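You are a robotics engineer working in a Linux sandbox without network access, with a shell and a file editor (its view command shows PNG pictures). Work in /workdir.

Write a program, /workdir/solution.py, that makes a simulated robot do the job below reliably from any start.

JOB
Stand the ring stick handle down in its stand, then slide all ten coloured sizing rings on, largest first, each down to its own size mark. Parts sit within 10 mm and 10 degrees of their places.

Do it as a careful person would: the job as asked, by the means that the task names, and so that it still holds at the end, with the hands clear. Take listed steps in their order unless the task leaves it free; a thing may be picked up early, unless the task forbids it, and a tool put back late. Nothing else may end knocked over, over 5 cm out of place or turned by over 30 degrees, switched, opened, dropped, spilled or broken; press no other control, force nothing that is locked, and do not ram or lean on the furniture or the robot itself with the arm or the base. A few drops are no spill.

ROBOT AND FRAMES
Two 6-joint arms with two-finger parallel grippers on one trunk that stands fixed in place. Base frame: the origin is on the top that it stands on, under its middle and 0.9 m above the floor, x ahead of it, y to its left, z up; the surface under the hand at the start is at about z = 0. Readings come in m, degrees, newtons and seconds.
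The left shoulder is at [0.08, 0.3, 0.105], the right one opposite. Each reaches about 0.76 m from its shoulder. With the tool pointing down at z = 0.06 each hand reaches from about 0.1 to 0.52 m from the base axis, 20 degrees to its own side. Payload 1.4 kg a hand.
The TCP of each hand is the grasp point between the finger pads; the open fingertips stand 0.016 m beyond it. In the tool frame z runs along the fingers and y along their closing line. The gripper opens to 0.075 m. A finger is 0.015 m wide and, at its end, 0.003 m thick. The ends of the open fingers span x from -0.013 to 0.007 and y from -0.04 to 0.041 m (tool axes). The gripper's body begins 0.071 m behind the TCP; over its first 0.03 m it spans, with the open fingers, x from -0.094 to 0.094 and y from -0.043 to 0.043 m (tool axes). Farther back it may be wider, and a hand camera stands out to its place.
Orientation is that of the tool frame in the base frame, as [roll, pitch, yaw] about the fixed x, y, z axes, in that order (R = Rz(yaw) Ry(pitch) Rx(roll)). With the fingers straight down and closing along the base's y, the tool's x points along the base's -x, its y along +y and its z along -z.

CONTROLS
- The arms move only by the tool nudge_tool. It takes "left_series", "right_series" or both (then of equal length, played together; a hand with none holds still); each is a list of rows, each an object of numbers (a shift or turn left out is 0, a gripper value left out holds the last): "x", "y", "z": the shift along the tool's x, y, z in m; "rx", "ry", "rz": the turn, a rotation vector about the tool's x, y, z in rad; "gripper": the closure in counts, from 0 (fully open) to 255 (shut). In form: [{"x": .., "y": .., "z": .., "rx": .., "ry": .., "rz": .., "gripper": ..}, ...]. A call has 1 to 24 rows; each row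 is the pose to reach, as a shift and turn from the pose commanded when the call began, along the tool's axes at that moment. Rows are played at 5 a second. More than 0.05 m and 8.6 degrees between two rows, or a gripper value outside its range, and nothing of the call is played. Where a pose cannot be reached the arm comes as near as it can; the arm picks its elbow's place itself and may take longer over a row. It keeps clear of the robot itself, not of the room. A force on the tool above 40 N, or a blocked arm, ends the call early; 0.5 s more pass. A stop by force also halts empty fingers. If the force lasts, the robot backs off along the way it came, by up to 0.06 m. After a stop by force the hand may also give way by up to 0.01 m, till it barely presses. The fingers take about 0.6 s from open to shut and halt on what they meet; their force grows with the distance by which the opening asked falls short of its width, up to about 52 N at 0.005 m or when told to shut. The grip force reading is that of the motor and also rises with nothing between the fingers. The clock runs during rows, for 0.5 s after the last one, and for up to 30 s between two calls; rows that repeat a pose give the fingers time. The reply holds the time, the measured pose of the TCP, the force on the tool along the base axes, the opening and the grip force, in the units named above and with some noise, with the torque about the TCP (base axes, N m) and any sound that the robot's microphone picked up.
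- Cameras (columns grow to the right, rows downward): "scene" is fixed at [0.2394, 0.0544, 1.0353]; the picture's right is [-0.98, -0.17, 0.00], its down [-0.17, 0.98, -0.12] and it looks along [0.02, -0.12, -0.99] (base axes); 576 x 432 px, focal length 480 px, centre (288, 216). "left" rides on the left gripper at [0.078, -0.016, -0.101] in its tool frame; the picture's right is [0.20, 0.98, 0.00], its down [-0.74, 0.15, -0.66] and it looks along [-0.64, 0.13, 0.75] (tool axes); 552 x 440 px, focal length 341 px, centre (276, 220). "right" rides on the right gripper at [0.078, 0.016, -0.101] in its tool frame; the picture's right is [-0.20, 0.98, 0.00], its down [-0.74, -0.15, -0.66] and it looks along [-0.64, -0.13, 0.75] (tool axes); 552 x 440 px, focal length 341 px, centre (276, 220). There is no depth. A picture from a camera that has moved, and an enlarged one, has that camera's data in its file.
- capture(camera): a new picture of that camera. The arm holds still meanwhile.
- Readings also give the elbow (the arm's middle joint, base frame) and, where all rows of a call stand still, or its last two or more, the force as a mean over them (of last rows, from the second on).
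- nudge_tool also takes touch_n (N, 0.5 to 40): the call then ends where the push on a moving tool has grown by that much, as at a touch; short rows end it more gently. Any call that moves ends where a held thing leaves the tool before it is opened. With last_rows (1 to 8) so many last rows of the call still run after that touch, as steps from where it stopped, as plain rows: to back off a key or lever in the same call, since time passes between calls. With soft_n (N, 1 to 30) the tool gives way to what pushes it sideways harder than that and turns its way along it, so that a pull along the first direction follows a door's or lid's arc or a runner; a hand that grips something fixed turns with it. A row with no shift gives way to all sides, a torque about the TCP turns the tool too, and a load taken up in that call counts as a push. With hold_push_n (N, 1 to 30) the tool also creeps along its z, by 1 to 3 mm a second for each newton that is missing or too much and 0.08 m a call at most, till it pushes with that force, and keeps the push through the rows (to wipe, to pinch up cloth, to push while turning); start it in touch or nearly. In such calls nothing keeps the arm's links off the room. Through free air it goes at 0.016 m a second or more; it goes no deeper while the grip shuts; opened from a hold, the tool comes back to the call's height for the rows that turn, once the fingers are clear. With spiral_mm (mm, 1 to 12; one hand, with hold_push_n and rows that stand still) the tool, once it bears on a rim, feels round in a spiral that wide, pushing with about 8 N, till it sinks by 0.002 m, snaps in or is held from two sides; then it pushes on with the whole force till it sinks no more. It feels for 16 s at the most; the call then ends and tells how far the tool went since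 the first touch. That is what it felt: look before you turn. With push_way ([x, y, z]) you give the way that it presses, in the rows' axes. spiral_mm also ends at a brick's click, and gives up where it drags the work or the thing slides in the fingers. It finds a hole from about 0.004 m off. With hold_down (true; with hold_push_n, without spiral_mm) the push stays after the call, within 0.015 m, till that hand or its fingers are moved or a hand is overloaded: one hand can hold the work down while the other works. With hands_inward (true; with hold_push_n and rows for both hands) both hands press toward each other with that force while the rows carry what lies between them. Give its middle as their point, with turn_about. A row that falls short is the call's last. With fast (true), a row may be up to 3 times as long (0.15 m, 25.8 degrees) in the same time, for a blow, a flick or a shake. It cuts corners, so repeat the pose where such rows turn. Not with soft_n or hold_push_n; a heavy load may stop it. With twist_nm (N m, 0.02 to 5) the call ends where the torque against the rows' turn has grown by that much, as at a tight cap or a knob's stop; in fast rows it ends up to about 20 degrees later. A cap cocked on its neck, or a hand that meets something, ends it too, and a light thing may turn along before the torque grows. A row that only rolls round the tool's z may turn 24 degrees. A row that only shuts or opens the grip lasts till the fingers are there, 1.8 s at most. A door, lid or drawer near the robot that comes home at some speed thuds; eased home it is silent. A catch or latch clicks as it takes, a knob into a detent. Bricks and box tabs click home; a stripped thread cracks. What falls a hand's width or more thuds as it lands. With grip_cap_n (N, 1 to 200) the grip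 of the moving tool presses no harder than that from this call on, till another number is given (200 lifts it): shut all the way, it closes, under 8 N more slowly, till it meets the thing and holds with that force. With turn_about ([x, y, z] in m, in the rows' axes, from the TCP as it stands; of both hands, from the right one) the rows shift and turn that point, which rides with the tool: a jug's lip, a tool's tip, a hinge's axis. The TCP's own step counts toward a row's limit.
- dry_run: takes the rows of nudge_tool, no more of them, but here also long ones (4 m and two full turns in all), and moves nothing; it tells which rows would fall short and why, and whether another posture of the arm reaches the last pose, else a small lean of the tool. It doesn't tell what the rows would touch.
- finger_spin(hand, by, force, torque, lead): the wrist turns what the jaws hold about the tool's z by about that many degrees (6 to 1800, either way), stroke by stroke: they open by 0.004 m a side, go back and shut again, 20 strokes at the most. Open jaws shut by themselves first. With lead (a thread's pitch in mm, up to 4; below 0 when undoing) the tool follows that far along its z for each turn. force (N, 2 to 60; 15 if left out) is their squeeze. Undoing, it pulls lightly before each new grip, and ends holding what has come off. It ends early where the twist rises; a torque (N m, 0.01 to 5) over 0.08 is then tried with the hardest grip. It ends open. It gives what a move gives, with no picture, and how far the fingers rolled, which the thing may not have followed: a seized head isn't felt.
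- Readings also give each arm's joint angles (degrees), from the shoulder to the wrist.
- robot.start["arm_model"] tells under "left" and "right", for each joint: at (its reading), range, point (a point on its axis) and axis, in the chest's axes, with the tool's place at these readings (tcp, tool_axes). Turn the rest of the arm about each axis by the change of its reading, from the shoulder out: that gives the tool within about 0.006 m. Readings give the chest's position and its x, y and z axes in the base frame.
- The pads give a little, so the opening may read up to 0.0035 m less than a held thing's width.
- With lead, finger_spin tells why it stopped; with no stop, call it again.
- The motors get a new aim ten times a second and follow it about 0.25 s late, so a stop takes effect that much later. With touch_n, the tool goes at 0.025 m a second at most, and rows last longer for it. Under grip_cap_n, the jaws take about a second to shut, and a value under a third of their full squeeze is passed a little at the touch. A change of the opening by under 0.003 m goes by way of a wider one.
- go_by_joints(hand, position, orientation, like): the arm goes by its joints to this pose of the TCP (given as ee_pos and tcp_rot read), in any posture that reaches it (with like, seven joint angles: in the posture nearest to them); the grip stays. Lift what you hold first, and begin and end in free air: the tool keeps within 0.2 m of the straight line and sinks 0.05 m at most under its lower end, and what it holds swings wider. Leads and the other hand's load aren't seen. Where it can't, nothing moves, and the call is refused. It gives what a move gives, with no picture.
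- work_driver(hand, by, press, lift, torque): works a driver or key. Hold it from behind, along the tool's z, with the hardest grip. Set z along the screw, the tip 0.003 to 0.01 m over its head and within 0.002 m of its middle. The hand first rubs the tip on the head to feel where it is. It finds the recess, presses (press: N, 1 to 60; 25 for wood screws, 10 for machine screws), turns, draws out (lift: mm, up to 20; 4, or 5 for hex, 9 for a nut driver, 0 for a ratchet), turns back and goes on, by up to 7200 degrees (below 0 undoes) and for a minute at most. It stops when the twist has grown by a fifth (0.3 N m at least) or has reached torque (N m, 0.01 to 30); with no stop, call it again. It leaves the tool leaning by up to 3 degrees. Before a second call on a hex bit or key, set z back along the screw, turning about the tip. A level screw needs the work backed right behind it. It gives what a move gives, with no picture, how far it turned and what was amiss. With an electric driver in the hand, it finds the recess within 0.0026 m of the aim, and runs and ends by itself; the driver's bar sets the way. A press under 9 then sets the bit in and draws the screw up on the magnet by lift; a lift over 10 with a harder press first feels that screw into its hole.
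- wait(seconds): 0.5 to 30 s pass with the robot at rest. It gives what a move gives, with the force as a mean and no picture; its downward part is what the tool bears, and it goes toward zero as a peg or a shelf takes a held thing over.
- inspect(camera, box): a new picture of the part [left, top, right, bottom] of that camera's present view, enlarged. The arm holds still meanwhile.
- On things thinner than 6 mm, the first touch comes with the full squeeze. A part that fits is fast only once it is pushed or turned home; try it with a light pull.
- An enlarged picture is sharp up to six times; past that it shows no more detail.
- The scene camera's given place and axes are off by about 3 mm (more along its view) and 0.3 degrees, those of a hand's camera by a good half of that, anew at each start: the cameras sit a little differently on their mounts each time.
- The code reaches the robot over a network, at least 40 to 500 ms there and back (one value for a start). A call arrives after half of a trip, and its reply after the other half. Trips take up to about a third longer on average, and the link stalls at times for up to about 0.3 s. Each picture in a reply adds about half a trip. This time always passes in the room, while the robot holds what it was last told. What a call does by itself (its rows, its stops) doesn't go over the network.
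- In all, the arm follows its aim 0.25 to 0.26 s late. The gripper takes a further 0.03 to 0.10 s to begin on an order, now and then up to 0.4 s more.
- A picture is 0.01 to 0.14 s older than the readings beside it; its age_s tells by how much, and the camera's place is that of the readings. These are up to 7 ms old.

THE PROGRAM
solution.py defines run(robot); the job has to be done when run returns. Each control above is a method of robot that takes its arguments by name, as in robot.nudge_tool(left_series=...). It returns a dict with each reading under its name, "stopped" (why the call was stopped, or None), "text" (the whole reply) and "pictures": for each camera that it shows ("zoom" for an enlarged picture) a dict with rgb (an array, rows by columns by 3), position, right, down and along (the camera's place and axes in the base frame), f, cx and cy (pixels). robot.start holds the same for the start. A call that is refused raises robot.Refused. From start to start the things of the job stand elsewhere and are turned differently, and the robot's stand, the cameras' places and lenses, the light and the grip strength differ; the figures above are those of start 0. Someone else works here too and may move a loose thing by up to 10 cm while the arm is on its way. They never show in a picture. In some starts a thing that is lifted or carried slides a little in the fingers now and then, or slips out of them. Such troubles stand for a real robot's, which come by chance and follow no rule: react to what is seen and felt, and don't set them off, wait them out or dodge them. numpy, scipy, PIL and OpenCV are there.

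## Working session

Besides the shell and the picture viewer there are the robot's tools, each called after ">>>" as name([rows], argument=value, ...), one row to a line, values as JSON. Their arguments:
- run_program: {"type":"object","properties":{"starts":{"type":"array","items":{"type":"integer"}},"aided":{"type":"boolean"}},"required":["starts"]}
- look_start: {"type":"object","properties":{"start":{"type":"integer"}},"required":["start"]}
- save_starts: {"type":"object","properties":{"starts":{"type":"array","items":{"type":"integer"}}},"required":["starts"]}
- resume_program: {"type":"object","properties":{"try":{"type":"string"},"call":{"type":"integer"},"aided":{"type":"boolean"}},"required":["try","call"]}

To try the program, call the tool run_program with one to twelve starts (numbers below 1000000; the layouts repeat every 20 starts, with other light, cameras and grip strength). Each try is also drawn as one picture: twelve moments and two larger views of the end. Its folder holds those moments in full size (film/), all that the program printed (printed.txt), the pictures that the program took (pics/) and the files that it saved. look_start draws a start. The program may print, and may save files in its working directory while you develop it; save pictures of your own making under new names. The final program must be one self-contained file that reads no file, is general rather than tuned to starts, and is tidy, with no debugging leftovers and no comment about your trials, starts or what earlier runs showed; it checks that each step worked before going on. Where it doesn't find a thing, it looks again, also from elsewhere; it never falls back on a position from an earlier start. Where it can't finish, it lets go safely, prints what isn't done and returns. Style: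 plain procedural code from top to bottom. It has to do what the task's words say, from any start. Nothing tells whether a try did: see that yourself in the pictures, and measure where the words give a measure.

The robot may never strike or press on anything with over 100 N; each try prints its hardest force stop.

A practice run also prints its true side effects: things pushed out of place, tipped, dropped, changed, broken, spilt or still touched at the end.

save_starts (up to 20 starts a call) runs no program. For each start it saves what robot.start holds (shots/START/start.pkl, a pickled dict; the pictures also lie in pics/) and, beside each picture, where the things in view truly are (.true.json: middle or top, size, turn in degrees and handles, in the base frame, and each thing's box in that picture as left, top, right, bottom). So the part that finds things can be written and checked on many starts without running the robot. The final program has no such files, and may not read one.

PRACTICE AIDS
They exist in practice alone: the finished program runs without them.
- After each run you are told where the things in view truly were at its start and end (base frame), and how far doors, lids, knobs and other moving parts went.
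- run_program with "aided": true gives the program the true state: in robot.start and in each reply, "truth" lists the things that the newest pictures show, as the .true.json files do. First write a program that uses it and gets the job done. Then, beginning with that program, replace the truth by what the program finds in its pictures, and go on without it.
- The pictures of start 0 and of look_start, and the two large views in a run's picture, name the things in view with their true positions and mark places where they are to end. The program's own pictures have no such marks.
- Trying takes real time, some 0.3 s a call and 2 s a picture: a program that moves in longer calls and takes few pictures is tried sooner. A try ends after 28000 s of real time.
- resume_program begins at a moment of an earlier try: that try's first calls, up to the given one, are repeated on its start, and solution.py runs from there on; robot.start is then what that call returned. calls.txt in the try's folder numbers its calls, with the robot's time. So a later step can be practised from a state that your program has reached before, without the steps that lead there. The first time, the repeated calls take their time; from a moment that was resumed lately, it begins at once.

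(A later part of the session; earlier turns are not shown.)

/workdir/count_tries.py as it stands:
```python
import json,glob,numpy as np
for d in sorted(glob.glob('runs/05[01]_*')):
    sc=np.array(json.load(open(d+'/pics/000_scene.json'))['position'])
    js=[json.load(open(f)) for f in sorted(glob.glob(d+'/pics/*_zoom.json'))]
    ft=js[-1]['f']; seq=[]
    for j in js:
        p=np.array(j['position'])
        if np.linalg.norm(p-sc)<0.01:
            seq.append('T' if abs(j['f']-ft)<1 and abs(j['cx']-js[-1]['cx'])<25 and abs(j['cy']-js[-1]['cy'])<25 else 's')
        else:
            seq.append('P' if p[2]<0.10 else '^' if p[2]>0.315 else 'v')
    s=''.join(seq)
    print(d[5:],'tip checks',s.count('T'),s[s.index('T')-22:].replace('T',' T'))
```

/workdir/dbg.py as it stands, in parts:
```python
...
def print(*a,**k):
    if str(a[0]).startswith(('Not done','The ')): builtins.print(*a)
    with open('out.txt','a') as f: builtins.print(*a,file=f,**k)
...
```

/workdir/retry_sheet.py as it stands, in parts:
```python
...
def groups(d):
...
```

>>> run_program(starts=[242,243,244,245,246,247,248,249,250,251])

```text
start 242: the program ran to its end; ended at 1279 s after 649 calls; force stops 0; side effects: none; picture: runs/054_start242/film.png
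truly, at the start (base frame, m): ring stick stand middle [0.354, 0.066, 0.03], turned 84.0 degrees; ring stick middle [0.487, -0.336, 0.01], turned 90.0 degrees; black sizing ring middle [0.204, -0.04, 0.01], turned 132.0 degrees; blue sizing ring middle [0.399, -0.109, 0.004], turned 125.0 degrees; purple sizing ring middle [0.321, -0.283, 0.004], turned -50.0 degrees; green sizing ring middle [0.478, -0.233, 0.004], turned -65.0 degrees; teal sizing ring middle [0.425, -0.158, 0.004], turned 74.0 degrees; white sizing ring middle [0.423, -0.668, 0.004], turned 141.0 degrees; orange sizing ring middle [0.509, -0.435, 0.004], turned 31.0 degrees; yellow sizing ring middle [0.251, -0.229, 0.009], turned 36.0 degrees; red sizing ring middle [0.417, -0.51, 0.004], turned -41.0 degrees; pink sizing ring middle [0.416, -0.282, 0.004], turned 121.0 degrees; green ring box lid middle [0.42, 0.34, 0.032], turned to -0.0 degrees (shut 0.0, open 95.0); ring box middle [0.42, 0.34, 0.012], turned -90.0 degrees; steel bench block middle [0.33, 0.2, 0.01], turned -82.0 degrees; wrapped bead ring middle [0.455, 0.187, 0.004], turned -90.0 degrees
truly, at the end (base frame, m): ring stick stand middle [0.354, 0.066, 0.03], turned 84.0 degrees; ring stick middle [0.354, 0.067, 0.157], turned -105.0 degrees; black sizing ring middle [0.354, 0.067, 0.179], turned 157.0 degrees; blue sizing ring middle [0.354, 0.066, 0.124], turned 127.0 degrees; purple sizing ring middle [0.354, 0.067, 0.22], turned -23.0 degrees; green sizing ring middle [0.354, 0.066, 0.152], turned -23.0 degrees; teal sizing ring middle [0.354, 0.066, 0.25], turned 87.0 degrees; white sizing ring middle [0.354, 0.066, 0.207], turned -113.0 degrees; orange sizing ring middle [0.354, 0.067, 0.137], turned 97.0 degrees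; yellow sizing ring middle [0.354, 0.067, 0.234], turned 97.0 degrees; red sizing ring middle [0.354, 0.066, 0.193], turned 37.0 degrees; pink sizing ring middle [0.354, 0.067, 0.165], turned 172.0 degrees; ring size board middle [0.226, -0.465, 0.003], turned -90.0 degrees; rawhide mallet middle [0.263, 0.391, 0.019], turned 86.0 degrees
truly, parts that move: green ring box lid turns from 0 (shut) to 95 (open) degrees: -0 at the start, -0 to -0 on the way, -0 at the end; wire nippers handle turns from 20 (shut) to 0 (open) degrees: 20 at the start, 20 to 20 on the way, 20 at the end; chain-nose pliers handle turns from 34 (shut) to 0 (open) degrees: 34 at the start, 34 to 34 on the way, 34 at the end

start 243: the program ran to its end; ended at 1105 s after 644 calls; force stops 0; side effects: none; picture: runs/054_start243/film.png
truly, at the start (base frame, m): ring stick stand middle [0.296, 0.023, 0.03], turned -167.0 degrees; ring stick middle [0.437, -0.136, 0.01], turned 90.0 degrees; black sizing ring middle [0.424, -0.024, 0.004], turned -4.0 degrees; blue sizing ring middle [0.269, 0.206, 0.004], turned 33.0 degrees; purple sizing ring middle [0.407, 0.054, 0.004], turned -176.0 degrees; green sizing ring middle [0.281, 0.126, 0.004], turned -23.0 degrees; white sizing ring middle [0.254, -0.082, 0.004], turned -146.0 degrees; orange sizing ring middle [0.497, -0.022, 0.004], turned -93.0 degrees; yellow sizing ring middle [0.209, -0.062, 0.01], turned 34.0 degrees; red sizing ring middle [0.35, -0.296, 0.004], turned -165.0 degrees; pink sizing ring middle [0.215, -0.387, 0.01], turned -104.0 degrees; brass wire spool middle [0.452, 0.27, 0.011], turned -90.0 degrees; wrapped bead ring middle [0.405, 0.387, 0.004], turned -90.0 degrees; wire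 tail middle [0.431, 0.378, 0.0], turned -90.0 degrees; brass wire middle [0.525, -0.28, 0.001]; steel bench block middle [0.28, 0.4, 0.01], turned -82.0 degrees
truly, at the end (base frame, m): ring stick stand middle [0.297, 0.023, 0.03], turned -167.0 degrees; ring stick middle [0.297, 0.023, 0.157], turned -96.0 degrees; black sizing ring middle [0.297, 0.023, 0.18], turned 1.0 degrees; blue sizing ring middle [0.297, 0.023, 0.125], turned 1.0 degrees; purple sizing ring middle [0.297, 0.023, 0.221], turned -179.0 degrees; green sizing ring middle [0.297, 0.023, 0.152], turned -29.0 degrees; teal sizing ring middle [0.297, 0.023, 0.248], turned -134.0 degrees; white sizing ring middle [0.297, 0.023, 0.206], turned -149.0 degrees; orange sizing ring middle [0.297, 0.023, 0.138], turned -74.0 degrees; yellow sizing ring middle [0.297, 0.023, 0.235], turned 61.0 degrees; red sizing ring middle [0.297, 0.023, 0.192], turned -119.0 degrees; pink sizing ring middle [0.297, 0.023, 0.166], turned 1.0 degrees; rawhide mallet middle [0.213, 0.591, 0.019], turned 86.0 degrees; ring size board middle [0.217, -0.333, 0.003], turned -107.0 degrees; steel bench block middle [0.28, 0.4, 0.01], turned -82.0 degrees; bench brush middle [0.291, -0.712, 0.008], turned 5.0 degrees
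truly, parts that move: chain-nose pliers handle turns from 34 (shut) to 0 (open) degrees: 34 at the start, 34 to 34 on the way, 34 at the end; green ring box lid turns from 0 (shut) to 95 (open) degrees: -0 at the start, -0 to -0 on the way, -0 at the end; wire nippers handle turns from 20 (shut) to 0 (open) degrees: 20 at the start, 20 to 20 on the way, 20 at the end

start 244: the program ran to its end; ended at 1337 s after 707 calls; force stops 0; side effects: none; picture: runs/054_start244/film.png
truly, at the start (base frame, m): ring stick stand middle [0.341, 0.127, 0.03], turned -100.0 degrees; ring stick middle [0.487, -0.086, 0.01], turned 90.0 degrees; black sizing ring middle [0.228, 0.243, 0.008], turned -68.0 degrees; blue sizing ring middle [0.325, -0.172, 0.004], turned -118.0 degrees; purple sizing ring middle [0.513, -0.041, 0.004], turned 76.0 degrees; green sizing ring middle [0.455, 0.194, 0.004], turned -167.0 degrees; teal sizing ring middle [0.218, -0.331, 0.01], turned -171.0 degrees; white sizing ring middle [0.205, -0.171, 0.01], turned 19.0 degrees; orange sizing ring middle [0.454, -0.303, 0.004], turned 86.0 degrees; yellow sizing ring middle [0.348, -0.273, 0.004], turned 6.0 degrees; red sizing ring middle [0.308, -0.01, 0.004], turned 85.0 degrees; pink sizing ring middle [0.267, -0.068, 0.004], turned 113.0 degrees; brass wire spool middle [0.502, 0.32, 0.011], turned -90.0 degrees; wrapped bead ring middle [0.455, 0.437, 0.004], turned -90.0 degrees; wire nippers handle middle [0.555, 0.226, 0.007], turned to 20.0 degrees (shut 20.0, open 0.0); steel bench block middle [0.33, 0.45, 0.01], turned -82.0 degrees
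truly, at the end (base frame, m): ring stick stand middle [0.341, 0.127, 0.03], turned -100.0 degrees; ring stick middle [0.341, 0.127, 0.157], turned 21.0 degrees; black sizing ring middle [0.341, 0.127, 0.181], turned -122.0 degrees; blue sizing ring middle [0.341, 0.127, 0.125], turned -92.0 degrees; purple sizing ring middle [0.341, 0.127, 0.22], turned 103.0 degrees; green sizing ring middle [0.341, 0.127, 0.153], turned 178.0 degrees; teal sizing ring middle [0.341, 0.127, 0.249], turned -115.0 degrees; white sizing ring middle [0.341, 0.127, 0.207], turned 58.0 degrees; orange sizing ring middle [0.341, 0.127, 0.139], turned 148.0 degrees; yellow sizing ring middle [0.341, 0.127, 0.235], turned 43.0 degrees; red sizing ring middle [0.341, 0.127, 0.193], turned 104.0 degrees; pink sizing ring middle [0.341, 0.127, 0.164], turned 134.0 degrees; ring size board middle [0.205, -0.247, 0.003], turned -98.0 degrees
truly, parts that move: wire nippers handle turns from 20 (shut) to 0 (open) degrees: 20 at the start, 20 to 20 on the way, 20 at the end; chain-nose pliers handle turns from 34 (shut) to 0 (open) degrees: 34 at the start, 34 to 34 on the way, 34 at the end; green ring box lid turns from 0 (shut) to 95 (open) degrees: -0 at the start, -0 to -0 on the way, -0 at the end

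start 245: the program ran to its end; ended at 1138 s after 656 calls; force stops 0; side effects: none; picture: runs/054_start245/film.png
truly, at the start (base frame, m): ring stick stand middle [0.372, -0.141, 0.03], turned 105.0 degrees; ring stick middle [0.437, 0.014, 0.01], turned 90.0 degrees; black sizing ring middle [0.291, 0.409, 0.004], turned -161.0 degrees; blue sizing ring middle [0.279, 0.094, 0.004], turned 175.0 degrees; green sizing ring middle [0.226, 0.005, 0.004], turned -1.0 degrees; teal sizing ring middle [0.507, 0.088, 0.004], turned -33.0 degrees; white sizing ring middle [0.462, 0.111, 0.004], turned 3.0 degrees; orange sizing ring middle [0.4, -0.041, 0.004], turned -8.0 degrees; yellow sizing ring middle [0.339, 0.156, 0.004], turned -5.0 degrees; red sizing ring middle [0.264, 0.151, 0.004], turned 93.0 degrees; pink sizing ring middle [0.198, -0.116, 0.01], turned -147.0 degrees; wire nippers handle middle [0.505, 0.326, 0.007], turned to 20.0 degrees (shut 20.0, open 0.0); stone bead middle [0.457, 0.178, 0.003], turned -94.0 degrees; wire nippers middle [0.525, 0.295, 0.007], turned -142.0 degrees; brass wire spool middle [0.452, 0.42, 0.011], turned -90.0 degrees; chain-nose pliers handle middle [0.534, -0.301, 0.005], turned to 34.0 degrees (shut 34.0, open 0.0)
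truly, at the end (base frame, m): ring stick stand middle [0.372, -0.141, 0.03], turned 105.0 degrees; ring stick middle [0.373, -0.14, 0.157], turned -12.0 degrees; black sizing ring middle [0.373, -0.14, 0.18], turned 116.0 degrees; blue sizing ring middle [0.373, -0.14, 0.126], turned 131.0 degrees; purple sizing ring middle [0.373, -0.14, 0.221], turned 41.0 degrees; green sizing ring middle [0.373, -0.14, 0.151], turned -34.0 degrees; teal sizing ring middle [0.373, -0.14, 0.248], turned -49.0 degrees; white sizing ring middle [0.373, -0.14, 0.206], turned -19.0 degrees; orange sizing ring middle [0.373, -0.14, 0.137], turned 11.0 degrees; yellow sizing ring middle [0.373, -0.14, 0.234], turned -34.0 degrees; red sizing ring middle [0.373, -0.14, 0.191], turned 56.0 degrees; pink sizing ring middle [0.373, -0.14, 0.166], turned 161.0 degrees; steel bench block middle [0.28, 0.55, 0.01], turned -82.0 degrees; bench brush middle [0.291, -0.562, 0.008], turned 5.0 degrees; polishing cloth middle [0.294, -0.706, 0.009], its own corners [[0.23, -0.656, 0.005], [0.227, -0.738, 0.001], [0.375, -0.771, 0.001], [0.338, -0.621, 0.001]], 67% lying open; rawhide mallet middle [0.213, 0.741, 0.019], turned 86.0 degrees
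truly, parts that move: wire nippers handle turns from 20 (shut) to 0 (open) degrees: 20 at the start, 20 to 20 on the way, 20 at the end; chain-nose pliers handle turns from 34 (shut) to 0 (open) degrees: 34 at the start, 34 to 34 on the way, 34 at the end; green ring box lid turns from 0 (shut) to 95 (open) degrees: -0 at the start, -0 to -0 on the way, -0 at the end

start 246: the program ran to its end; ended at 1191 s after 645 calls; force stops 0; side effects: none; picture: runs/054_start246/film.png
truly, at the start (base frame, m): ring stick stand middle [0.581, 0.204, 0.03], turned 172.0 degrees; ring stick middle [0.487, 0.064, 0.01], turned 90.0 degrees; black sizing ring middle [0.218, 0.094, 0.004], turned 50.0 degrees; blue sizing ring middle [0.344, 0.415, 0.004], turned -140.0 degrees; purple sizing ring middle [0.332, -0.005, 0.004], turned 112.0 degrees; green sizing ring middle [0.396, 0.007, 0.004], turned 93.0 degrees; teal sizing ring middle [0.323, 0.331, 0.004], turned 47.0 degrees; white sizing ring middle [0.388, -0.101, 0.004], turned -79.0 degrees; orange sizing ring middle [0.438, -0.002, 0.004], turned 89.0 degrees; red sizing ring middle [0.392, 0.113, 0.004], turned -144.0 degrees; pink sizing ring middle [0.313, 0.08, 0.004], turned 95.0 degrees; stone bead middle [0.507, 0.228, 0.003], turned -94.0 degrees; ring size board middle [0.226, 0.265, 0.003], turned -90.0 degrees; wire nippers handle middle [0.555, 0.376, 0.007], turned to 20.0 degrees (shut 20.0, open 0.0); wire nippers middle [0.575, 0.345, 0.007], turned -142.0 degrees; chain-nose pliers handle middle [0.584, -0.251, 0.005], turned to 34.0 degrees (shut 34.0, open 0.0)
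truly, at the end (base frame, m): ring stick stand middle [0.581, 0.204, 0.03], turned 172.0 degrees; ring stick middle [0.582, 0.204, 0.157], turned -54.0 degrees; black sizing ring middle [0.581, 0.204, 0.181], turned 89.0 degrees; blue sizing ring middle [0.582, 0.204, 0.124], turned 179.0 degrees; purple sizing ring middle [0.581, 0.204, 0.22], turned 149.0 degrees; green sizing ring middle [0.581, 0.204, 0.153], turned 119.0 degrees; teal sizing ring middle [0.582, 0.204, 0.248], turned 29.0 degrees; white sizing ring middle [0.581, 0.204, 0.208], turned -61.0 degrees; orange sizing ring middle [0.582, 0.204, 0.141], turned 130.0 degrees; yellow sizing ring middle [0.582, 0.204, 0.236], turned -113.0 degrees; red sizing ring middle [0.581, 0.204, 0.192], turned -121.0 degrees; pink sizing ring middle [0.581, 0.204, 0.166], turned 119.0 degrees; steel bench block middle [0.33, 0.6, 0.01], turned -82.0 degrees; bench brush middle [0.341, -0.512, 0.008], turned 5.0 degrees; ring size board middle [0.226, 0.265, 0.003], turned -90.0 degrees; rawhide mallet middle [0.263, 0.791, 0.019], turned 86.0 degrees
truly, parts that move: wire nippers handle turns from 20 (shut) to 0 (open) degrees: 20 at the start, 20 to 20 on the way, 20 at the end; chain-nose pliers handle turns from 34 (shut) to 0 (open) degrees: 34 at the start, 34 to 34 on the way, 34 at the end; green ring box lid turns from 0 (shut) to 95 (open) degrees: -0 at the start, -0 to -0 on the way, -0 at the end

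start 247: the program ran to its end; ended at 1155 s after 678 calls; force stops 0; side effects: none; picture: runs/054_start247/film.png
truly, at the start (base frame, m): ring stick stand middle [0.347, 0.084, 0.03], turned -137.0 degrees; ring stick middle [0.437, -0.086, 0.01], turned 90.0 degrees; black sizing ring middle [0.152, 0.222, 0.01], turned 81.0 degrees; blue sizing ring middle [0.356, 0.2, 0.004], turned -87.0 degrees; purple sizing ring middle [0.379, -0.011, 0.004], turned 15.0 degrees; green sizing ring middle [0.335, 0.31, 0.004], turned -21.0 degrees; teal sizing ring middle [0.318, -0.031, 0.004], turned 157.0 degrees; white sizing ring middle [0.294, 0.176, 0.004], turned -171.0 degrees; orange sizing ring middle [0.268, -0.14, 0.004], turned 118.0 degrees; yellow sizing ring middle [0.349, -0.194, 0.004], turned -83.0 degrees; red sizing ring middle [0.36, -0.284, 0.004], turned -45.0 degrees; pink sizing ring middle [0.248, -0.357, 0.004], turned -118.0 degrees; brass wire spool middle [0.452, 0.32, 0.011], turned -90.0 degrees; wire nippers handle middle [0.505, 0.226, 0.007], turned to 20.0 degrees (shut 20.0, open 0.0); wrapped bead ring middle [0.405, 0.437, 0.004], turned -90.0 degrees; wire tail middle [0.431, 0.428, 0.0], turned -90.0 degrees
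truly, at the end (base frame, m): ring stick stand middle [0.347, 0.084, 0.03], turned -137.0 degrees; ring stick middle [0.347, 0.084, 0.157], turned 167.0 degrees; black sizing ring middle [0.347, 0.084, 0.179], turned -6.0 degrees; blue sizing ring middle [0.347, 0.084, 0.124], turned -111.0 degrees; purple sizing ring middle [0.347, 0.084, 0.22], turned -21.0 degrees; green sizing ring middle [0.347, 0.084, 0.152], turned -51.0 degrees; teal sizing ring middle [0.347, 0.084, 0.248], turned 174.0 degrees; white sizing ring middle [0.347, 0.084, 0.206], turned -171.0 degrees; orange sizing ring middle [0.347, 0.084, 0.138], turned 144.0 degrees; yellow sizing ring middle [0.347, 0.084, 0.235], turned -63.0 degrees; red sizing ring middle [0.347, 0.084, 0.193], turned -21.0 degrees; pink sizing ring middle [0.347, 0.084, 0.166], turned -21.0 degrees; steel bench block middle [0.28, 0.45, 0.01], turned -82.0 degrees; rawhide mallet middle [0.213, 0.641, 0.019], turned 86.0 degrees; bench brush middle [0.291, -0.662, 0.008], turned 5.0 degrees; ring size board middle [0.176, -0.215, 0.003], turned -90.0 degrees
truly, parts that move: wire nippers handle turns from 20 (shut) to 0 (open) degrees: 20 at the start, 20 to 20 on the way, 20 at the end; chain-nose pliers handle turns from 34 (shut) to 0 (open) degrees: 34 at the start, 34 to 34 on the way, 34 at the end; green ring box lid turns from 0 (shut) to 95 (open) degrees: -0 at the start, -0 to -0 on the way, -0 at the end

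start 248: the program ran to its end; ended at 1271 s after 768 calls; force stops 0; side effects: none; picture: runs/054_start248/film.png
truly, at the start (base frame, m): ring stick stand middle [0.309, 0.027, 0.03], turned 129.0 degrees; ring stick middle [0.437, -0.086, 0.01], turned 90.0 degrees; black sizing ring middle [0.289, 0.127, 0.004], turned 15.0 degrees; blue sizing ring middle [0.201, -0.146, 0.01], turned -67.0 degrees; purple sizing ring middle [0.407, 0.071, 0.004], turned -107.0 degrees; green sizing ring middle [0.409, 0.013, 0.004], turned -109.0 degrees; teal sizing ring middle [0.264, 0.202, 0.004], turned -112.0 degrees; white sizing ring middle [0.19, -0.059, 0.004], turned 123.0 degrees; orange sizing ring middle [0.307, -0.197, 0.004], turned -148.0 degrees; yellow sizing ring middle [0.268, -0.312, 0.004], turned 47.0 degrees; red sizing ring middle [0.373, -0.135, 0.004], turned 22.0 degrees; pink sizing ring middle [0.359, -0.198, 0.004], turned -112.0 degrees; brass wire spool middle [0.452, 0.32, 0.011], turned -90.0 degrees; wire nippers handle middle [0.505, 0.226, 0.007], turned to 20.0 degrees (shut 20.0, open 0.0); wrapped bead ring middle [0.405, 0.437, 0.004], turned -90.0 degrees; wire tail middle [0.431, 0.428, 0.0], turned -90.0 degrees
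truly, at the end (base frame, m): ring stick stand middle [0.309, 0.027, 0.03], turned 129.0 degrees; ring stick middle [0.309, 0.027, 0.157], turned 16.0 degrees; black sizing ring middle [0.309, 0.027, 0.182], turned -2.0 degrees; blue sizing ring middle [0.309, 0.027, 0.125], turned -36.0 degrees; purple sizing ring middle [0.309, 0.027, 0.221], turned -111.0 degrees; green sizing ring middle [0.309, 0.027, 0.152], turned -111.0 degrees; teal sizing ring middle [0.309, 0.027, 0.248], turned -127.0 degrees; white sizing ring middle [0.309, 0.027, 0.207], turned 144.0 degrees; orange sizing ring middle [0.309, 0.027, 0.139], turned -126.0 degrees; yellow sizing ring middle [0.309, 0.027, 0.234], turned 69.0 degrees; red sizing ring middle [0.309, 0.027, 0.193], turned 39.0 degrees; pink sizing ring middle [0.309, 0.027, 0.166], turned -111.0 degrees; rawhide mallet middle [0.213, 0.641, 0.019], turned 86.0 degrees; steel bench block middle [0.28, 0.45, 0.01], turned -82.0 degrees; bench brush middle [0.291, -0.662, 0.008], turned 5.0 degrees; ring size board middle [0.176, -0.215, 0.003], turned -90.0 degrees
truly, parts that move: wire nippers handle turns from 20 (shut) to 0 (open) degrees: 20 at the start, 20 to 20 on the way, 20 at the end; chain-nose pliers handle turns from 34 (shut) to 0 (open) degrees: 34 at the start, 34 to 34 on the way, 34 at the end; green ring box lid turns from 0 (shut) to 95 (open) degrees: -0 at the start, -0 to -0 on the way, -0 at the end

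start 249: the program ran to its end; ended at 1136 s after 620 calls; force stops 0; side effects: none; picture: runs/054_start249/film.png
truly, at the start (base frame, m): ring stick stand middle [0.364, -0.022, 0.03], turned -175.0 degrees; ring stick middle [0.487, -0.236, 0.01], turned 90.0 degrees; black sizing ring middle [0.324, -0.17, 0.004], turned 149.0 degrees; blue sizing ring middle [0.337, 0.082, 0.004], turned -29.0 degrees; purple sizing ring middle [0.219, -0.197, 0.004], turned 2.0 degrees; green sizing ring middle [0.44, -0.383, 0.004], turned -155.0 degrees; teal sizing ring middle [0.208, 0.083, 0.01], turned -76.0 degrees; white sizing ring middle [0.446, -0.02, 0.004], turned -46.0 degrees; orange sizing ring middle [0.348, -0.312, 0.004], turned -80.0 degrees; yellow sizing ring middle [0.405, -0.187, 0.004], turned -23.0 degrees; red sizing ring middle [0.263, -0.202, 0.004], turned -53.0 degrees; pink sizing ring middle [0.38, -0.487, 0.004], turned -153.0 degrees; wrapped bead ring middle [0.455, 0.287, 0.004], turned -90.0 degrees; steel bench block middle [0.33, 0.3, 0.01], turned -82.0 degrees; wire tail middle [0.481, 0.278, 0.0], turned -90.0 degrees; green ring box lid middle [0.42, 0.44, 0.032], turned to -0.0 degrees (shut 0.0, open 95.0)
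truly, at the end (base frame, m): ring stick stand middle [0.362, -0.117, 0.03], turned -172.0 degrees; ring stick middle [0.362, -0.117, 0.157], turned -7.0 degrees; black sizing ring middle [0.362, -0.117, 0.179], turned 136.0 degrees; blue sizing ring middle [0.362, -0.117, 0.124], turned -44.0 degrees; purple sizing ring middle [0.362, -0.117, 0.219], turned 16.0 degrees; green sizing ring middle [0.362, -0.117, 0.151], turned -104.0 degrees; teal sizing ring middle [0.362, -0.117, 0.25], turned -114.0 degrees; white sizing ring middle [0.362, -0.117, 0.207], turned 1.0 degrees; orange sizing ring middle [0.362, -0.117, 0.138], turned -44.0 degrees; yellow sizing ring middle [0.362, -0.117, 0.234], turned -59.0 degrees; red sizing ring middle [0.362, -0.117, 0.193], turned -29.0 degrees; pink sizing ring middle [0.362, -0.117, 0.166], turned -89.0 degrees; rawhide mallet middle [0.263, 0.491, 0.019], turned 86.0 degrees; ring size board middle [0.226, -0.365, 0.003], turned -90.0 degrees; green ring box lid middle [0.42, 0.44, 0.032], turned to -0.0 degrees (shut 0.0, open 95.0); steel bench block middle [0.33, 0.3, 0.01], turned -82.0 degrees
truly, parts that move: green ring box lid turns from 0 (shut) to 95 (open) degrees: -0 at the start, -0 to -0 on the way, -0 at the end; wire nippers handle turns from 20 (shut) to 0 (open) degrees: 20 at the start, 20 to 20 on the way, 20 at the end; chain-nose pliers handle turns from 34 (shut) to 0 (open) degrees: 34 at the start, 34 to 34 on the way, 34 at the end

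start 250: the program ran to its end; ended at 1113 s after 632 calls; force stops 0; side effects: none; picture: runs/054_start250/film.png
truly, at the start (base frame, m): ring stick stand middle [0.395, -0.109, 0.03], turned 104.0 degrees; ring stick middle [0.437, 0.064, 0.01], turned 90.0 degrees; black sizing ring middle [0.466, 0.156, 0.004], turned -72.0 degrees; blue sizing ring middle [0.281, 0.356, 0.004], turned 172.0 degrees; purple sizing ring middle [0.283, 0.211, 0.004], turned 6.0 degrees; green sizing ring middle [0.198, 0.257, 0.01], turned -11.0 degrees; teal sizing ring middle [0.266, 0.407, 0.004], turned -85.0 degrees; white sizing ring middle [0.403, 0.222, 0.004], turned 15.0 degrees; orange sizing ring middle [0.263, -0.238, 0.004], turned -178.0 degrees; red sizing ring middle [0.22, -0.187, 0.01], turned 127.0 degrees; pink sizing ring middle [0.158, 0.116, 0.01], turned -51.0 degrees; stone bead middle [0.457, 0.228, 0.003], turned -94.0 degrees; wire nippers handle middle [0.505, 0.376, 0.007], turned to 20.0 degrees (shut 20.0, open 0.0); wire nippers middle [0.525, 0.345, 0.007], turned -142.0 degrees; chain-nose pliers handle middle [0.534, -0.251, 0.005], turned to 34.0 degrees (shut 34.0, open 0.0); chain-nose pliers middle [0.535, -0.292, 0.005], turned -170.0 degrees
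truly, at the end (base frame, m): ring stick stand middle [0.395, -0.109, 0.03], turned 104.0 degrees; ring stick middle [0.396, -0.109, 0.157], turned -7.0 degrees; black sizing ring middle [0.396, -0.109, 0.179], turned -90.0 degrees; blue sizing ring middle [0.396, -0.109, 0.125], turned 90.0 degrees; purple sizing ring middle [0.396, -0.109, 0.22], turned -30.0 degrees; green sizing ring middle [0.396, -0.109, 0.152], turned -60.0 degrees; teal sizing ring middle [0.396, -0.109, 0.248], turned 179.0 degrees; white sizing ring middle [0.396, -0.109, 0.207], turned -15.0 degrees; orange sizing ring middle [0.396, -0.109, 0.14], turned -150.0 degrees; yellow sizing ring middle [0.396, -0.11, 0.234], turned -135.0 degrees; red sizing ring middle [0.396, -0.109, 0.193], turned 150.0 degrees; pink sizing ring middle [0.396, -0.109, 0.165], turned -105.0 degrees; steel bench block middle [0.28, 0.6, 0.01], turned -82.0 degrees; bench brush middle [0.291, -0.512, 0.008], turned 5.0 degrees; polishing cloth middle [0.294, -0.656, 0.009], its own corners [[0.23, -0.606, 0.005], [0.227, -0.688, 0.001], [0.375, -0.721, 0.001], [0.338, -0.571, 0.001]], 67% lying open; ring size board middle [0.181, 0.248, 0.003], turned -88.0 degrees
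truly, parts that move: wire nippers handle turns from 20 (shut) to 0 (open) degrees: 20 at the start, 20 to 20 on the way, 20 at the end; chain-nose pliers handle turns from 34 (shut) to 0 (open) degrees: 34 at the start, 34 to 34 on the way, 34 at the end; green ring box lid turns from 0 (shut) to 95 (open) degrees: -0 at the start, -0 to -0 on the way, -0 at the end

start 251: the program ran to its end; ended at 1110 s after 638 calls; force stops 0; side effects: none; picture: runs/054_start251/film.png
truly, at the start (base frame, m): ring stick stand middle [0.385, 0.271, 0.03], turned 8.0 degrees; ring stick middle [0.487, 0.064, 0.01], turned 90.0 degrees; black sizing ring middle [0.263, 0.36, 0.01], turned -121.0 degrees; blue sizing ring middle [0.449, 0.167, 0.004], turned -137.0 degrees; purple sizing ring middle [0.345, 0.121, 0.004], turned 145.0 degrees; green sizing ring middle [0.237, 0.27, 0.01], turned -82.0 degrees; white sizing ring middle [0.415, -0.205, 0.004], turned -113.0 degrees; orange sizing ring middle [0.3, 0.049, 0.004], turned 90.0 degrees; yellow sizing ring middle [0.266, -0.23, 0.004], turned -169.0 degrees; pink sizing ring middle [0.22, 0.059, 0.01], turned 99.0 degrees; stone bead middle [0.507, 0.228, 0.003], turned -94.0 degrees; ring size board middle [0.251, 0.278, 0.003], turned -88.0 degrees; wire nippers handle middle [0.555, 0.376, 0.007], turned to 20.0 degrees (shut 20.0, open 0.0); wire nippers middle [0.575, 0.345, 0.007], turned -142.0 degrees; chain-nose pliers handle middle [0.584, -0.251, 0.005], turned to 34.0 degrees (shut 34.0, open 0.0); chain-nose pliers middle [0.585, -0.292, 0.005], turned -170.0 degrees
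truly, at the end (base frame, m): ring stick stand middle [0.385, 0.271, 0.03], turned 8.0 degrees; ring stick middle [0.386, 0.271, 0.157], turned -47.0 degrees; black sizing ring middle [0.386, 0.271, 0.179], turned -174.0 degrees; blue sizing ring middle [0.386, 0.271, 0.126], turned -144.0 degrees; purple sizing ring middle [0.386, 0.271, 0.221], turned 171.0 degrees; green sizing ring middle [0.386, 0.271, 0.151], turned -114.0 degrees; teal sizing ring middle [0.386, 0.271, 0.249], turned -127.0 degrees; white sizing ring middle [0.386, 0.271, 0.209], turned -61.0 degrees; orange sizing ring middle [0.386, 0.271, 0.138], turned 126.0 degrees; yellow sizing ring middle [0.386, 0.271, 0.236], turned -104.0 degrees; red sizing ring middle [0.386, 0.271, 0.193], turned 156.0 degrees; pink sizing ring middle [0.386, 0.271, 0.165], turned 156.0 degrees; steel bench block middle [0.33, 0.6, 0.01], turned -82.0 degrees; bench brush middle [0.341, -0.512, 0.008], turned 5.0 degrees; polishing cloth middle [0.344, -0.656, 0.009], its own corners [[0.28, -0.606, 0.005], [0.277, -0.688, 0.001], [0.425, -0.721, 0.001], [0.388, -0.571, 0.001]], 67% lying open; ring size board middle [0.252, 0.278, 0.003], turned -88.0 degrees
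truly, parts that move: wire nippers handle turns from 20 (shut) to 0 (open) degrees: 20 at the start, 20 to 20 on the way, 20 at the end; chain-nose pliers handle turns from 34 (shut) to 0 (open) degrees: 34 at the start, 34 to 34 on the way, 34 at the end
```

```bash
cd /workdir; cat runs/05[34]_*/printed.txt | wc -c; sed 's/05\[01\]/05[34]/' count_tries.py > ct2.py; python3 ct2.py | cut -c5-; python3 - <<'E'
import glob,cv2,numpy as np
fs=sorted(glob.glob('runs/054_start249/pics/*_scene.png')); print(fs)
ims=[]
for f in fs[:4]:
    im=cv2.imread(f); cv2.putText(im,f.split('/')[-1],(4,18),0,.6,(0,0,255),2); ims.append(im)
cv2.imwrite('/tmp/s249.png',np.hstack(ims))
E
head -12 runs/054_start249/calls.txt | tr '\n' ';'; python3 retry_sheet.py /tmp/retry2.png runs/05[34]_*
```

```text
0
start232 tip checks 12 sssssssssssP^PvPvPvPvP T TsP^^^^v TsP^^^^v TsP^^^^^^v TsP^^^^v TsP^^^^v TsP^^^^v TsP^^^^v TsP^^^^v TsP^^^^^^v TsP^^^^v T
start233 tip checks 13 sssssssssssssssP^vvvvv T TsP^^^^v TsP^^^^v TsP^^^^v TsP^^^^v TsP^^^^^^v TsP^^^^v TsP^^^^v TsP TsP^^^^v TsP^^^^v TsP^^^^v T
start234 tip checks 13 sssssssssssssssv^v^vvv T TsP^^^^v TsP^^v TsP TsP^^v TsP^^v TsP^^v TsP^^v TsP^^^^v TsP^^^^^^v TsP^^v TsP^^^^^^v T
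start235 tip checks 12 sssssssssssssssP^vvvvv T TsP^^^^v TsP^^^^v TsP^^^^v TsP^^^^v TsP^^^^v TsP^^^^v TsP^^^^v TsP^^^^v TsP^^^^v TsP^^^^v T
start236 tip checks 12 sssssssssssssssP^vvvvv T TsP^^^^v TsP^^^^v TsP^^^^v TsP^^^^v TsP^^^^v TsP^^^^v TsP^^^^v TsP^^^^^^v TsP^^^^v TsP^^^^v T
start237 tip checks 12 ssssP^v^v^v^v^^P^PvPvP T TsP^^^^v TsP^^^^v TsP^^^^v TsP^^^^v TsP^^^^v TsP^^^^v TsP^^^^v TsP^^^^^^v TsP^^^^v TsP^^^^v T
start238 tip checks 12 sssssssssssssP^vvvvvvv T TsP^^v TsP^^^^v TsP^^^^v TsP^^^^v TsP^^^^v TsP^^^^v TsP^^^^v TsP^v^vv TsP^^^^v TsP^^^^v T
start239 tip checks 12 ^vvvvvvvvvvv^PvPvPvPvP T TsP^^^^^^v TsP^^^^v TsP^^^^v TsP^^^^^^v TsP^^^^v TsP^^^^v TsP^^^^^^v TsP^^^^v TsP^^^^v TsP^^^^^^v T
start240 tip checks 12 sssssssssP^vvvvvvvvvvv T TsP^^v TsP^^^^v TsP^^^^v TsP^^^^v TsP^^^^^^v TsP^^^^v TsP^^^^v TsP^^^^^^v TsP^^^^v TsP^^^^v T
start241 tip checks 12 ssssssssssssssssP^vvvv T TsP^^^^v TsP^^^^^^v TsP^^^^v TsP^^^^v TsP^^^^v TsP^^^^v TsP^^^^v TsP^^^^^^v TsP^^^^v TsP^^^^^^v T
start242 tip checks 13 sssssssssssssssP^vvvvv T TsP^^^^v TsP^^^^v TsP^^^^v TsP^^^^v TsP^^^^v TsP^^^^v TsP^^^^v TsP^^^^v TsP TsP^^^^v TsP^^^^v T
start243 tip checks 12 vssssssssssssssssP^vvv T TsP^^^^v TsP^^^^v TsP^^^^v TsP^vv TsP^^^^v TsP^v^vv TsP^^^^v TsP^^^^^^^^v TsP^^^^v TsP^^^^^^^^v T
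start244 tip checks 13 sssssssssP^v^vvvvvvvvv T TsP^^^^v TsP^^^^v TsP^^^^v TsP^^^^^^v TsP TsP^^^^v TsP^^^^^^v TsP^^^^v TsP^^^^v TsP^^^^v TsP^^^^v T
start245 tip checks 12 sssssssssssssP^vvvvvvv T TsP^^^^v TsP^^^^v TsP^^^^v TsP^^v TsPv^v^vv TsP^^^^v TsP^^^^vv TsP^^^^v TsP^^^^^^v TsP^^^^^^v T
start246 tip checks 12 sssssssssssssP^vvvvvvv T TsPv^^^v TsPv^vv TsPv^^^v TsP^vv TsPv^v^v TsPv^^^v TsPv^^^v TsP^^v TsPv^v^v TsPv^^^^^^^^^v T
start247 tip checks 12 sssssP^vvvvvvv^vvvvvvv T TsP^^^^v TsP^^^^v TsP^^^^v TsP^^^^v TsP^^^^v TsP^^^^^^v TsP^^^^^^^^v TsP^^^^v TsP^^^^v TsP^^^^^^v T
start248 tip checks 12 sssssssssssssssP^v^vvv T TsP^^^^v TsP^^^^v TsssssssssssssssssssssssssssssssssP^^^^v TsP^^^^v TsP^^^^vv TsP^^^^v TsP^^^^v TsP^^^^v TsP^^^^^^v TsP^^^^v T
start249 tip checks 12 sssssssssssssP^vvvvvvv T TsP^^^^v TsP^^^^v TsP^^^^v TsP^^^^v TsP^^^^v TsP^^^^v TsP^^^^v TsP^^^^v TsP^^^^v TsP^^^^v T
start250 tip checks 12 sssssssssssssP^vvvvvvv T TsP^^v TsP^^^^v TsP^^^^v TsP^^v TsP^^^^v TsP^^v TsP^^^^v TsP^^^^v TsP^^^^v TsP^^^^v T
start251 tip checks 12 sssssssssssssP^vvvvvvv T TsP^^^^v TsP^^^^v TsP^^v TsP^^^^v TsP^^^^v TsP^^^^v TsP^^^^v TsP^^^^v TsP^^^^^^v TsP^^^^^^v T
['runs/054_start249/pics/000_scene.png', 'runs/054_start249/pics/011_scene.png', 'runs/054_start249/pics/174_scene.png']
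1 0.8 s go_by_joints;2 1.8 s go_by_joints;3 2.0 s dry_run;4 6.9 s nudge_tool;5 7.9 s go_by_joints;6 8.1 s dry_run;7 13.0 s nudge_tool;8 13.9 s go_by_joints;9 14.2 s capture;10 14.5 s inspect;11 14.8 s inspect;12 15.1 s inspect;
```

View /tmp/s249.png

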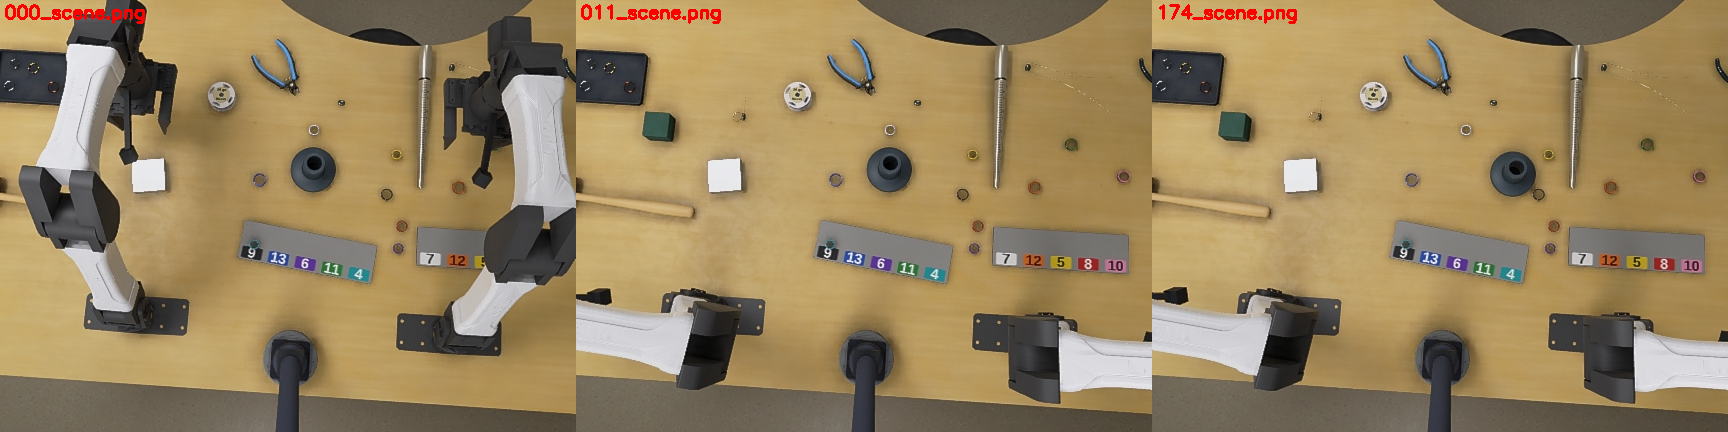

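View /tmp/retry2.png

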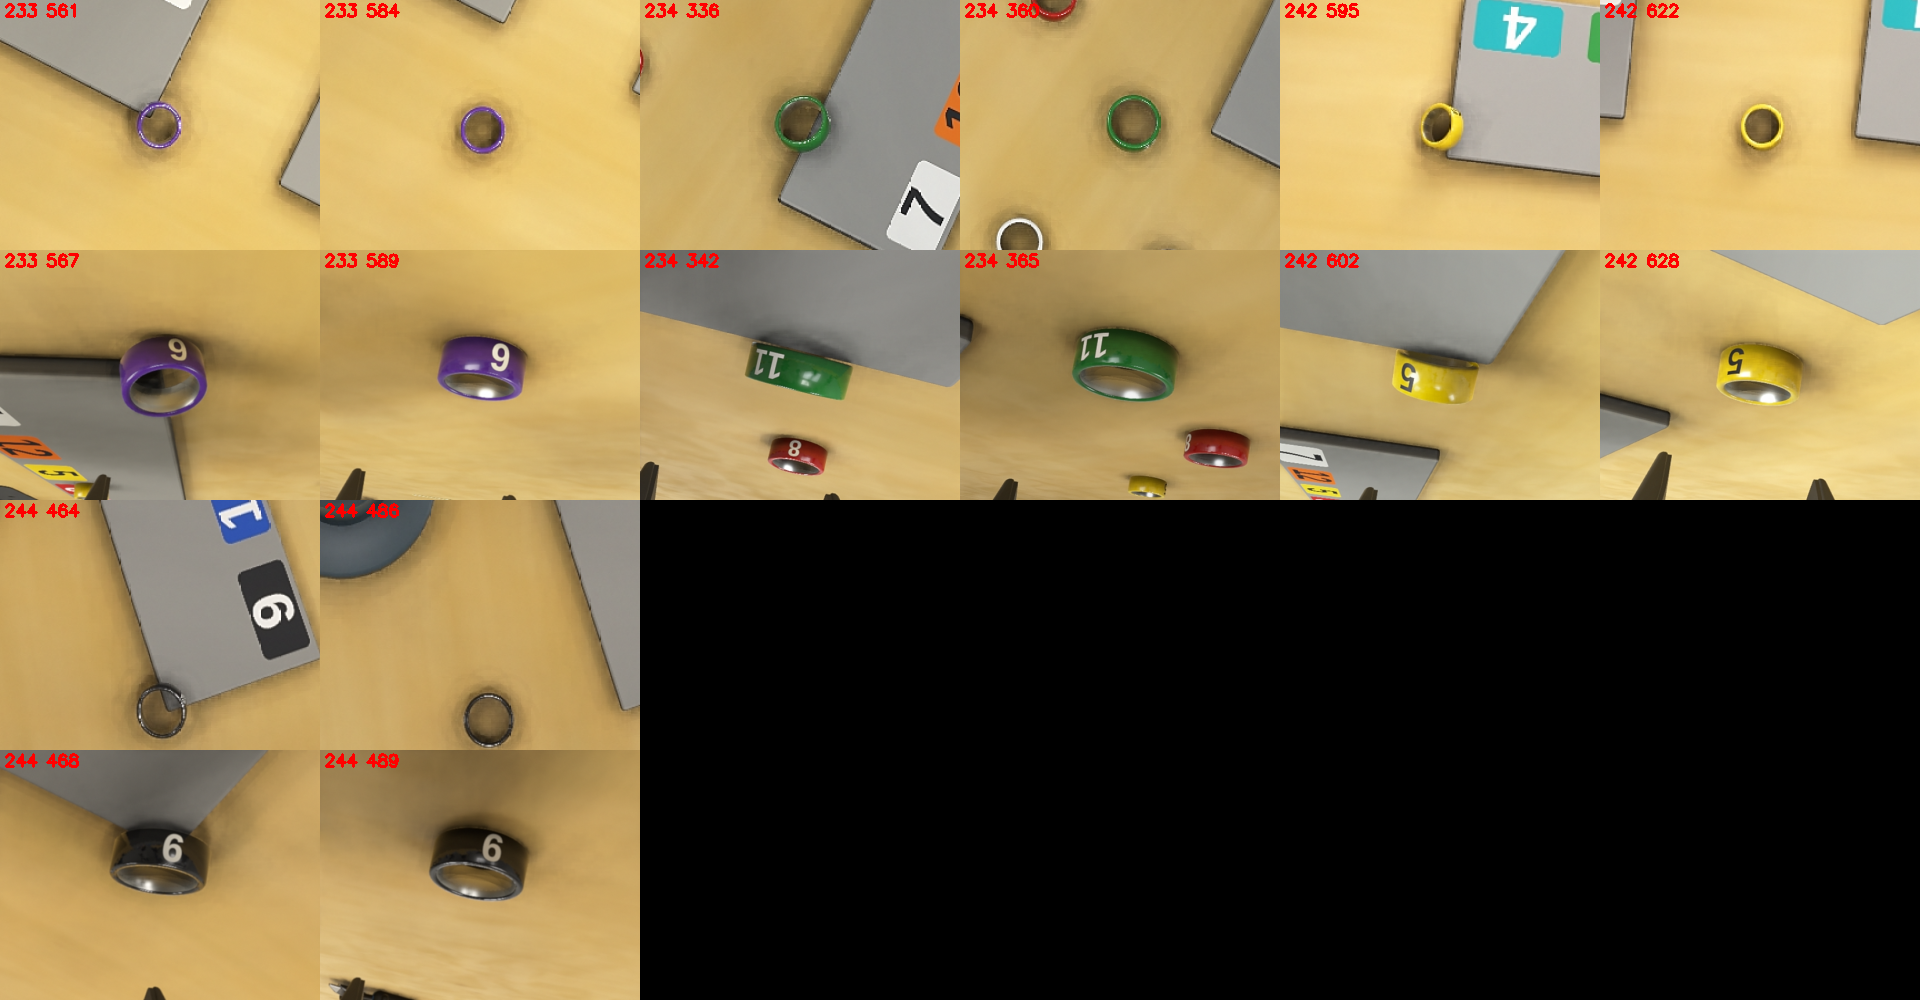

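```bash
cd /workdir && python3 - <<'E'
from retry_sheet import *
G=groups('runs/054_start248')
g=max(G[1:],key=len); i=[k for k,_ in g].index('P')
ims=[cv2.resize(cv2.imread(f),(560,420),interpolation=cv2.INTER_AREA) for f in (sorted(glob.glob('runs/054_start248/pics/*_scene.png'))[2],g[1][1],g[i][1])]
G=groups('runs/051_start231')
g=max(G[1:],key=len); i=[k for k,_ in g].index('P')
ims2=[cv2.resize(cv2.imread(f),(560,420),interpolation=cv2.INTER_AREA) for f in (sorted(glob.glob('runs/051_start231/pics/*_scene.png'))[2],g[1][1],g[i][1])]
cv2.imwrite('/tmp/s248.png',np.vstack([np.hstack(ims),np.hstack(ims2)]))
E
grep -n -A75 "^def survey" final.py | cut -d- -f2- | head -110
```

```text
1373:def survey(job, above, close_ups=()):
    """Note where everything lies, going by the picture that shows it best; returns each thing's score."""
    job.boards, job.rings, scores = find_boards(above), {}, dict.fromkeys([*job.loose, "stand", "stick"], FOUND)
    for pic in (above, *close_ups):
        for name, (top, score) in find_rings(pic, BENCH, job.loose).items():
            if score > scores[name]:
                job.rings[name], scores[name] = resting_place(pic, job.boards, top), score
        if job.tip is None:
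            stand, score = find_stand(pic, BENCH)
            if score > scores["stand"]:
                job.stand, scores["stand"] = stand, score
            *stick, score = find_lying_stick(pic, BENCH)
            if score > scores["stick"]:
                job.stick, scores["stick"] = stick, score
    known = [(ring, ring + UP, 0.02) for ring in job.rings.values()]
    if job.stand is not None:
        known.append((job.stand, job.stand - UP, 0.07))
    if job.tip is not None:
        known.append((job.stand * [1, 1, 0], at_height(above, job.tip, 0), 0.03))
    elif scores["stick"] > FOUND:
        known.append((job.stick[0], job.stick[0] + STICK_LENGTH * job.stick[1], 0.028))
    job.clutter = cKDTree(find_clutter(above, job.boards, known))
    return scores


def look_round(job):
    """Steep views of the bench from both hands, for what the scene camera doesn't show."""
    pics = []
    for arm in job.arms:
        for bends, way in (([-38, 112, 85], 1), ([8, 68, 85], -1)):
            for bearing in range(-90, 91, 30)[::way]:
                q = arm.offsets + [bearing, *bends, 90, 0]
                if min(clearance(job, arm, q)) > 0.03 and travel(job, arm, q):
                    pic = job.robot.capture(camera=arm.hand)["pictures"][arm.hand]
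                    pics.append(evened(dict(pic, rgb=pic["rgb"][:int(pic["cy"])], **camera_pose(arm, angles(arm)))))
        park(job)
    return pics


def search(job, *names):
    """Look for these things from above and, where that leaves a doubt, from the hands; returns the least score."""
    park(job)
    above = overview(job)
    scores = survey(job, above)
    if min(scores[name] for name in names) < SURE:
        scores = survey(job, above, look_round(job))
    return min(scores[name] for name in names)


def locate_ring(job, name):
    """Check that a ring lies where it was last seen, or else search for it, lying flat or standing on its rim."""
    stood = job.on_rim.pop(name, None)
    if name in job.rings:
        pic = from_above(job, job.rings[name], 0.22)
        top, score = find_rings(pic, box_around(job.rings[name], 0.04), [name])[name]
        if score > SURE and np.linalg.norm(top - job.rings[name]) < 0.012:
            job.rings[name] = resting_place(pic, job.boards, top)
            return True
    score = search(job, name)
    if score <= (SURE if stood is None else FOUND):
        place, axis, rim_score = find_ring_on_rim(overview(job), name)
        if rim_score > score:
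            job.rings[name], job.on_rim[name] = place + BOARD_TOP * UP * (beyond_boards(job.boards, place) < 0), axis
            return True
    return score > FOUND


def lean_of(job, name):
    """The level way toward which a ring's axis leans, on its rim or over a board's edge; zero where it lies flat."""
    gaps = beyond_boards(job.boards, job.rings[name] + 0.001 * circle(UP))
    return job.on_rim.get(name, circle(UP)[gaps.argmax()] * (-0.001 < gaps.mean() < outer_radius(name) + 0.002))


def locate_tip(job):
    """Check from above that the stick stands upright in its stand, and note where its tip is."""
    for anew in (False, True):
```

View /tmp/s248.png

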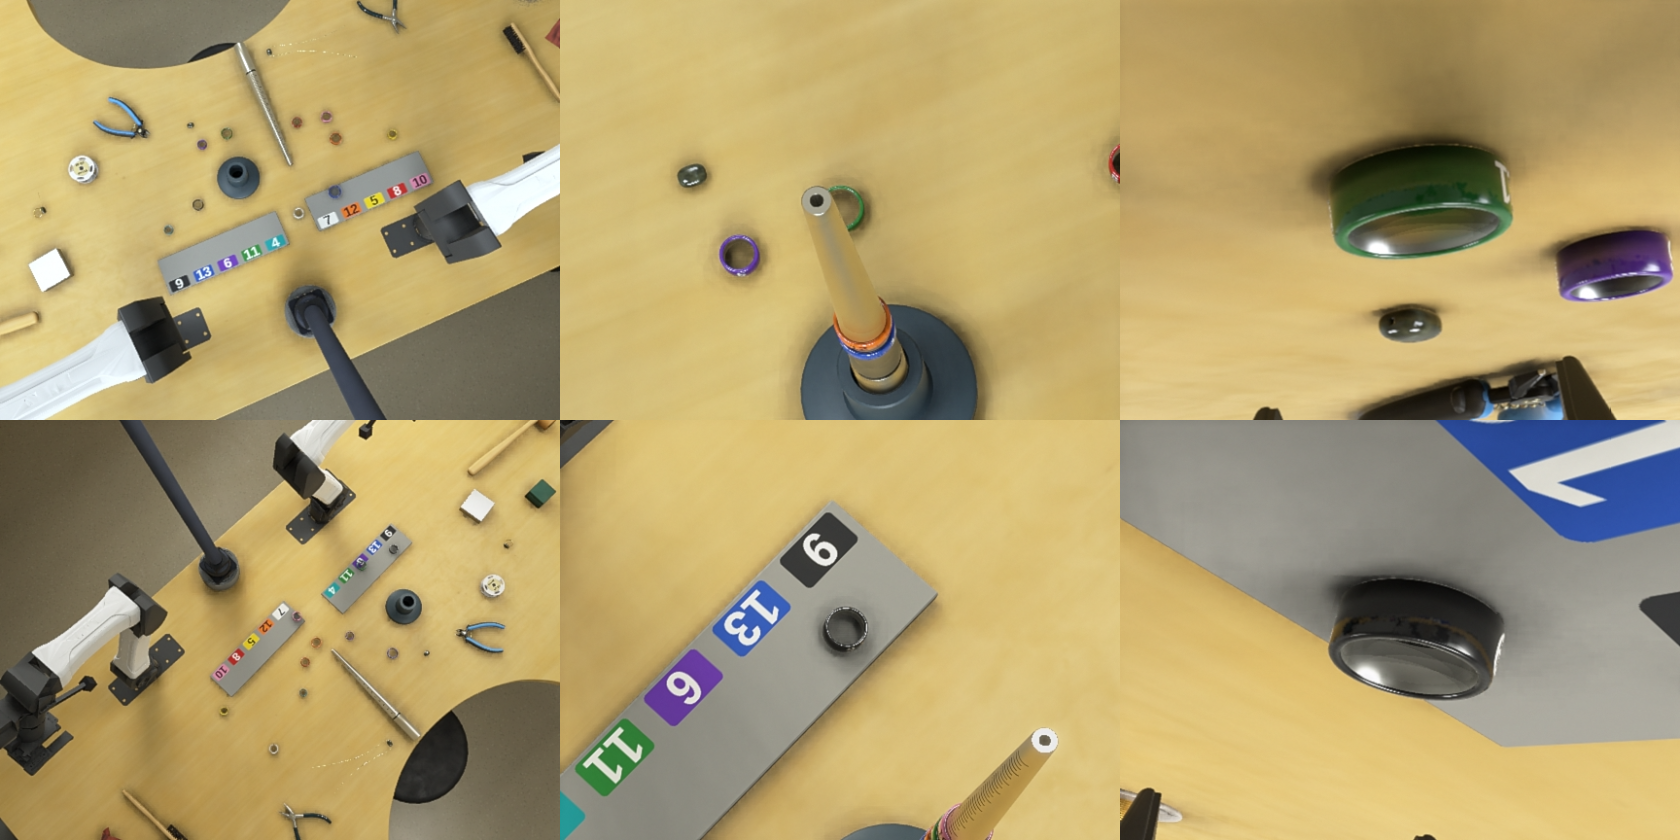

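```bash
cd /workdir && cmp solution.py runs/054_start251/solution.py && cmp solution.py runs/053_start232/solution.py && echo "solution.py is the tested version"; grep -c -i -E "truth|debug|open\(|imwrite|pickle" solution.py
```

```text
solution.py is the tested version
0
```

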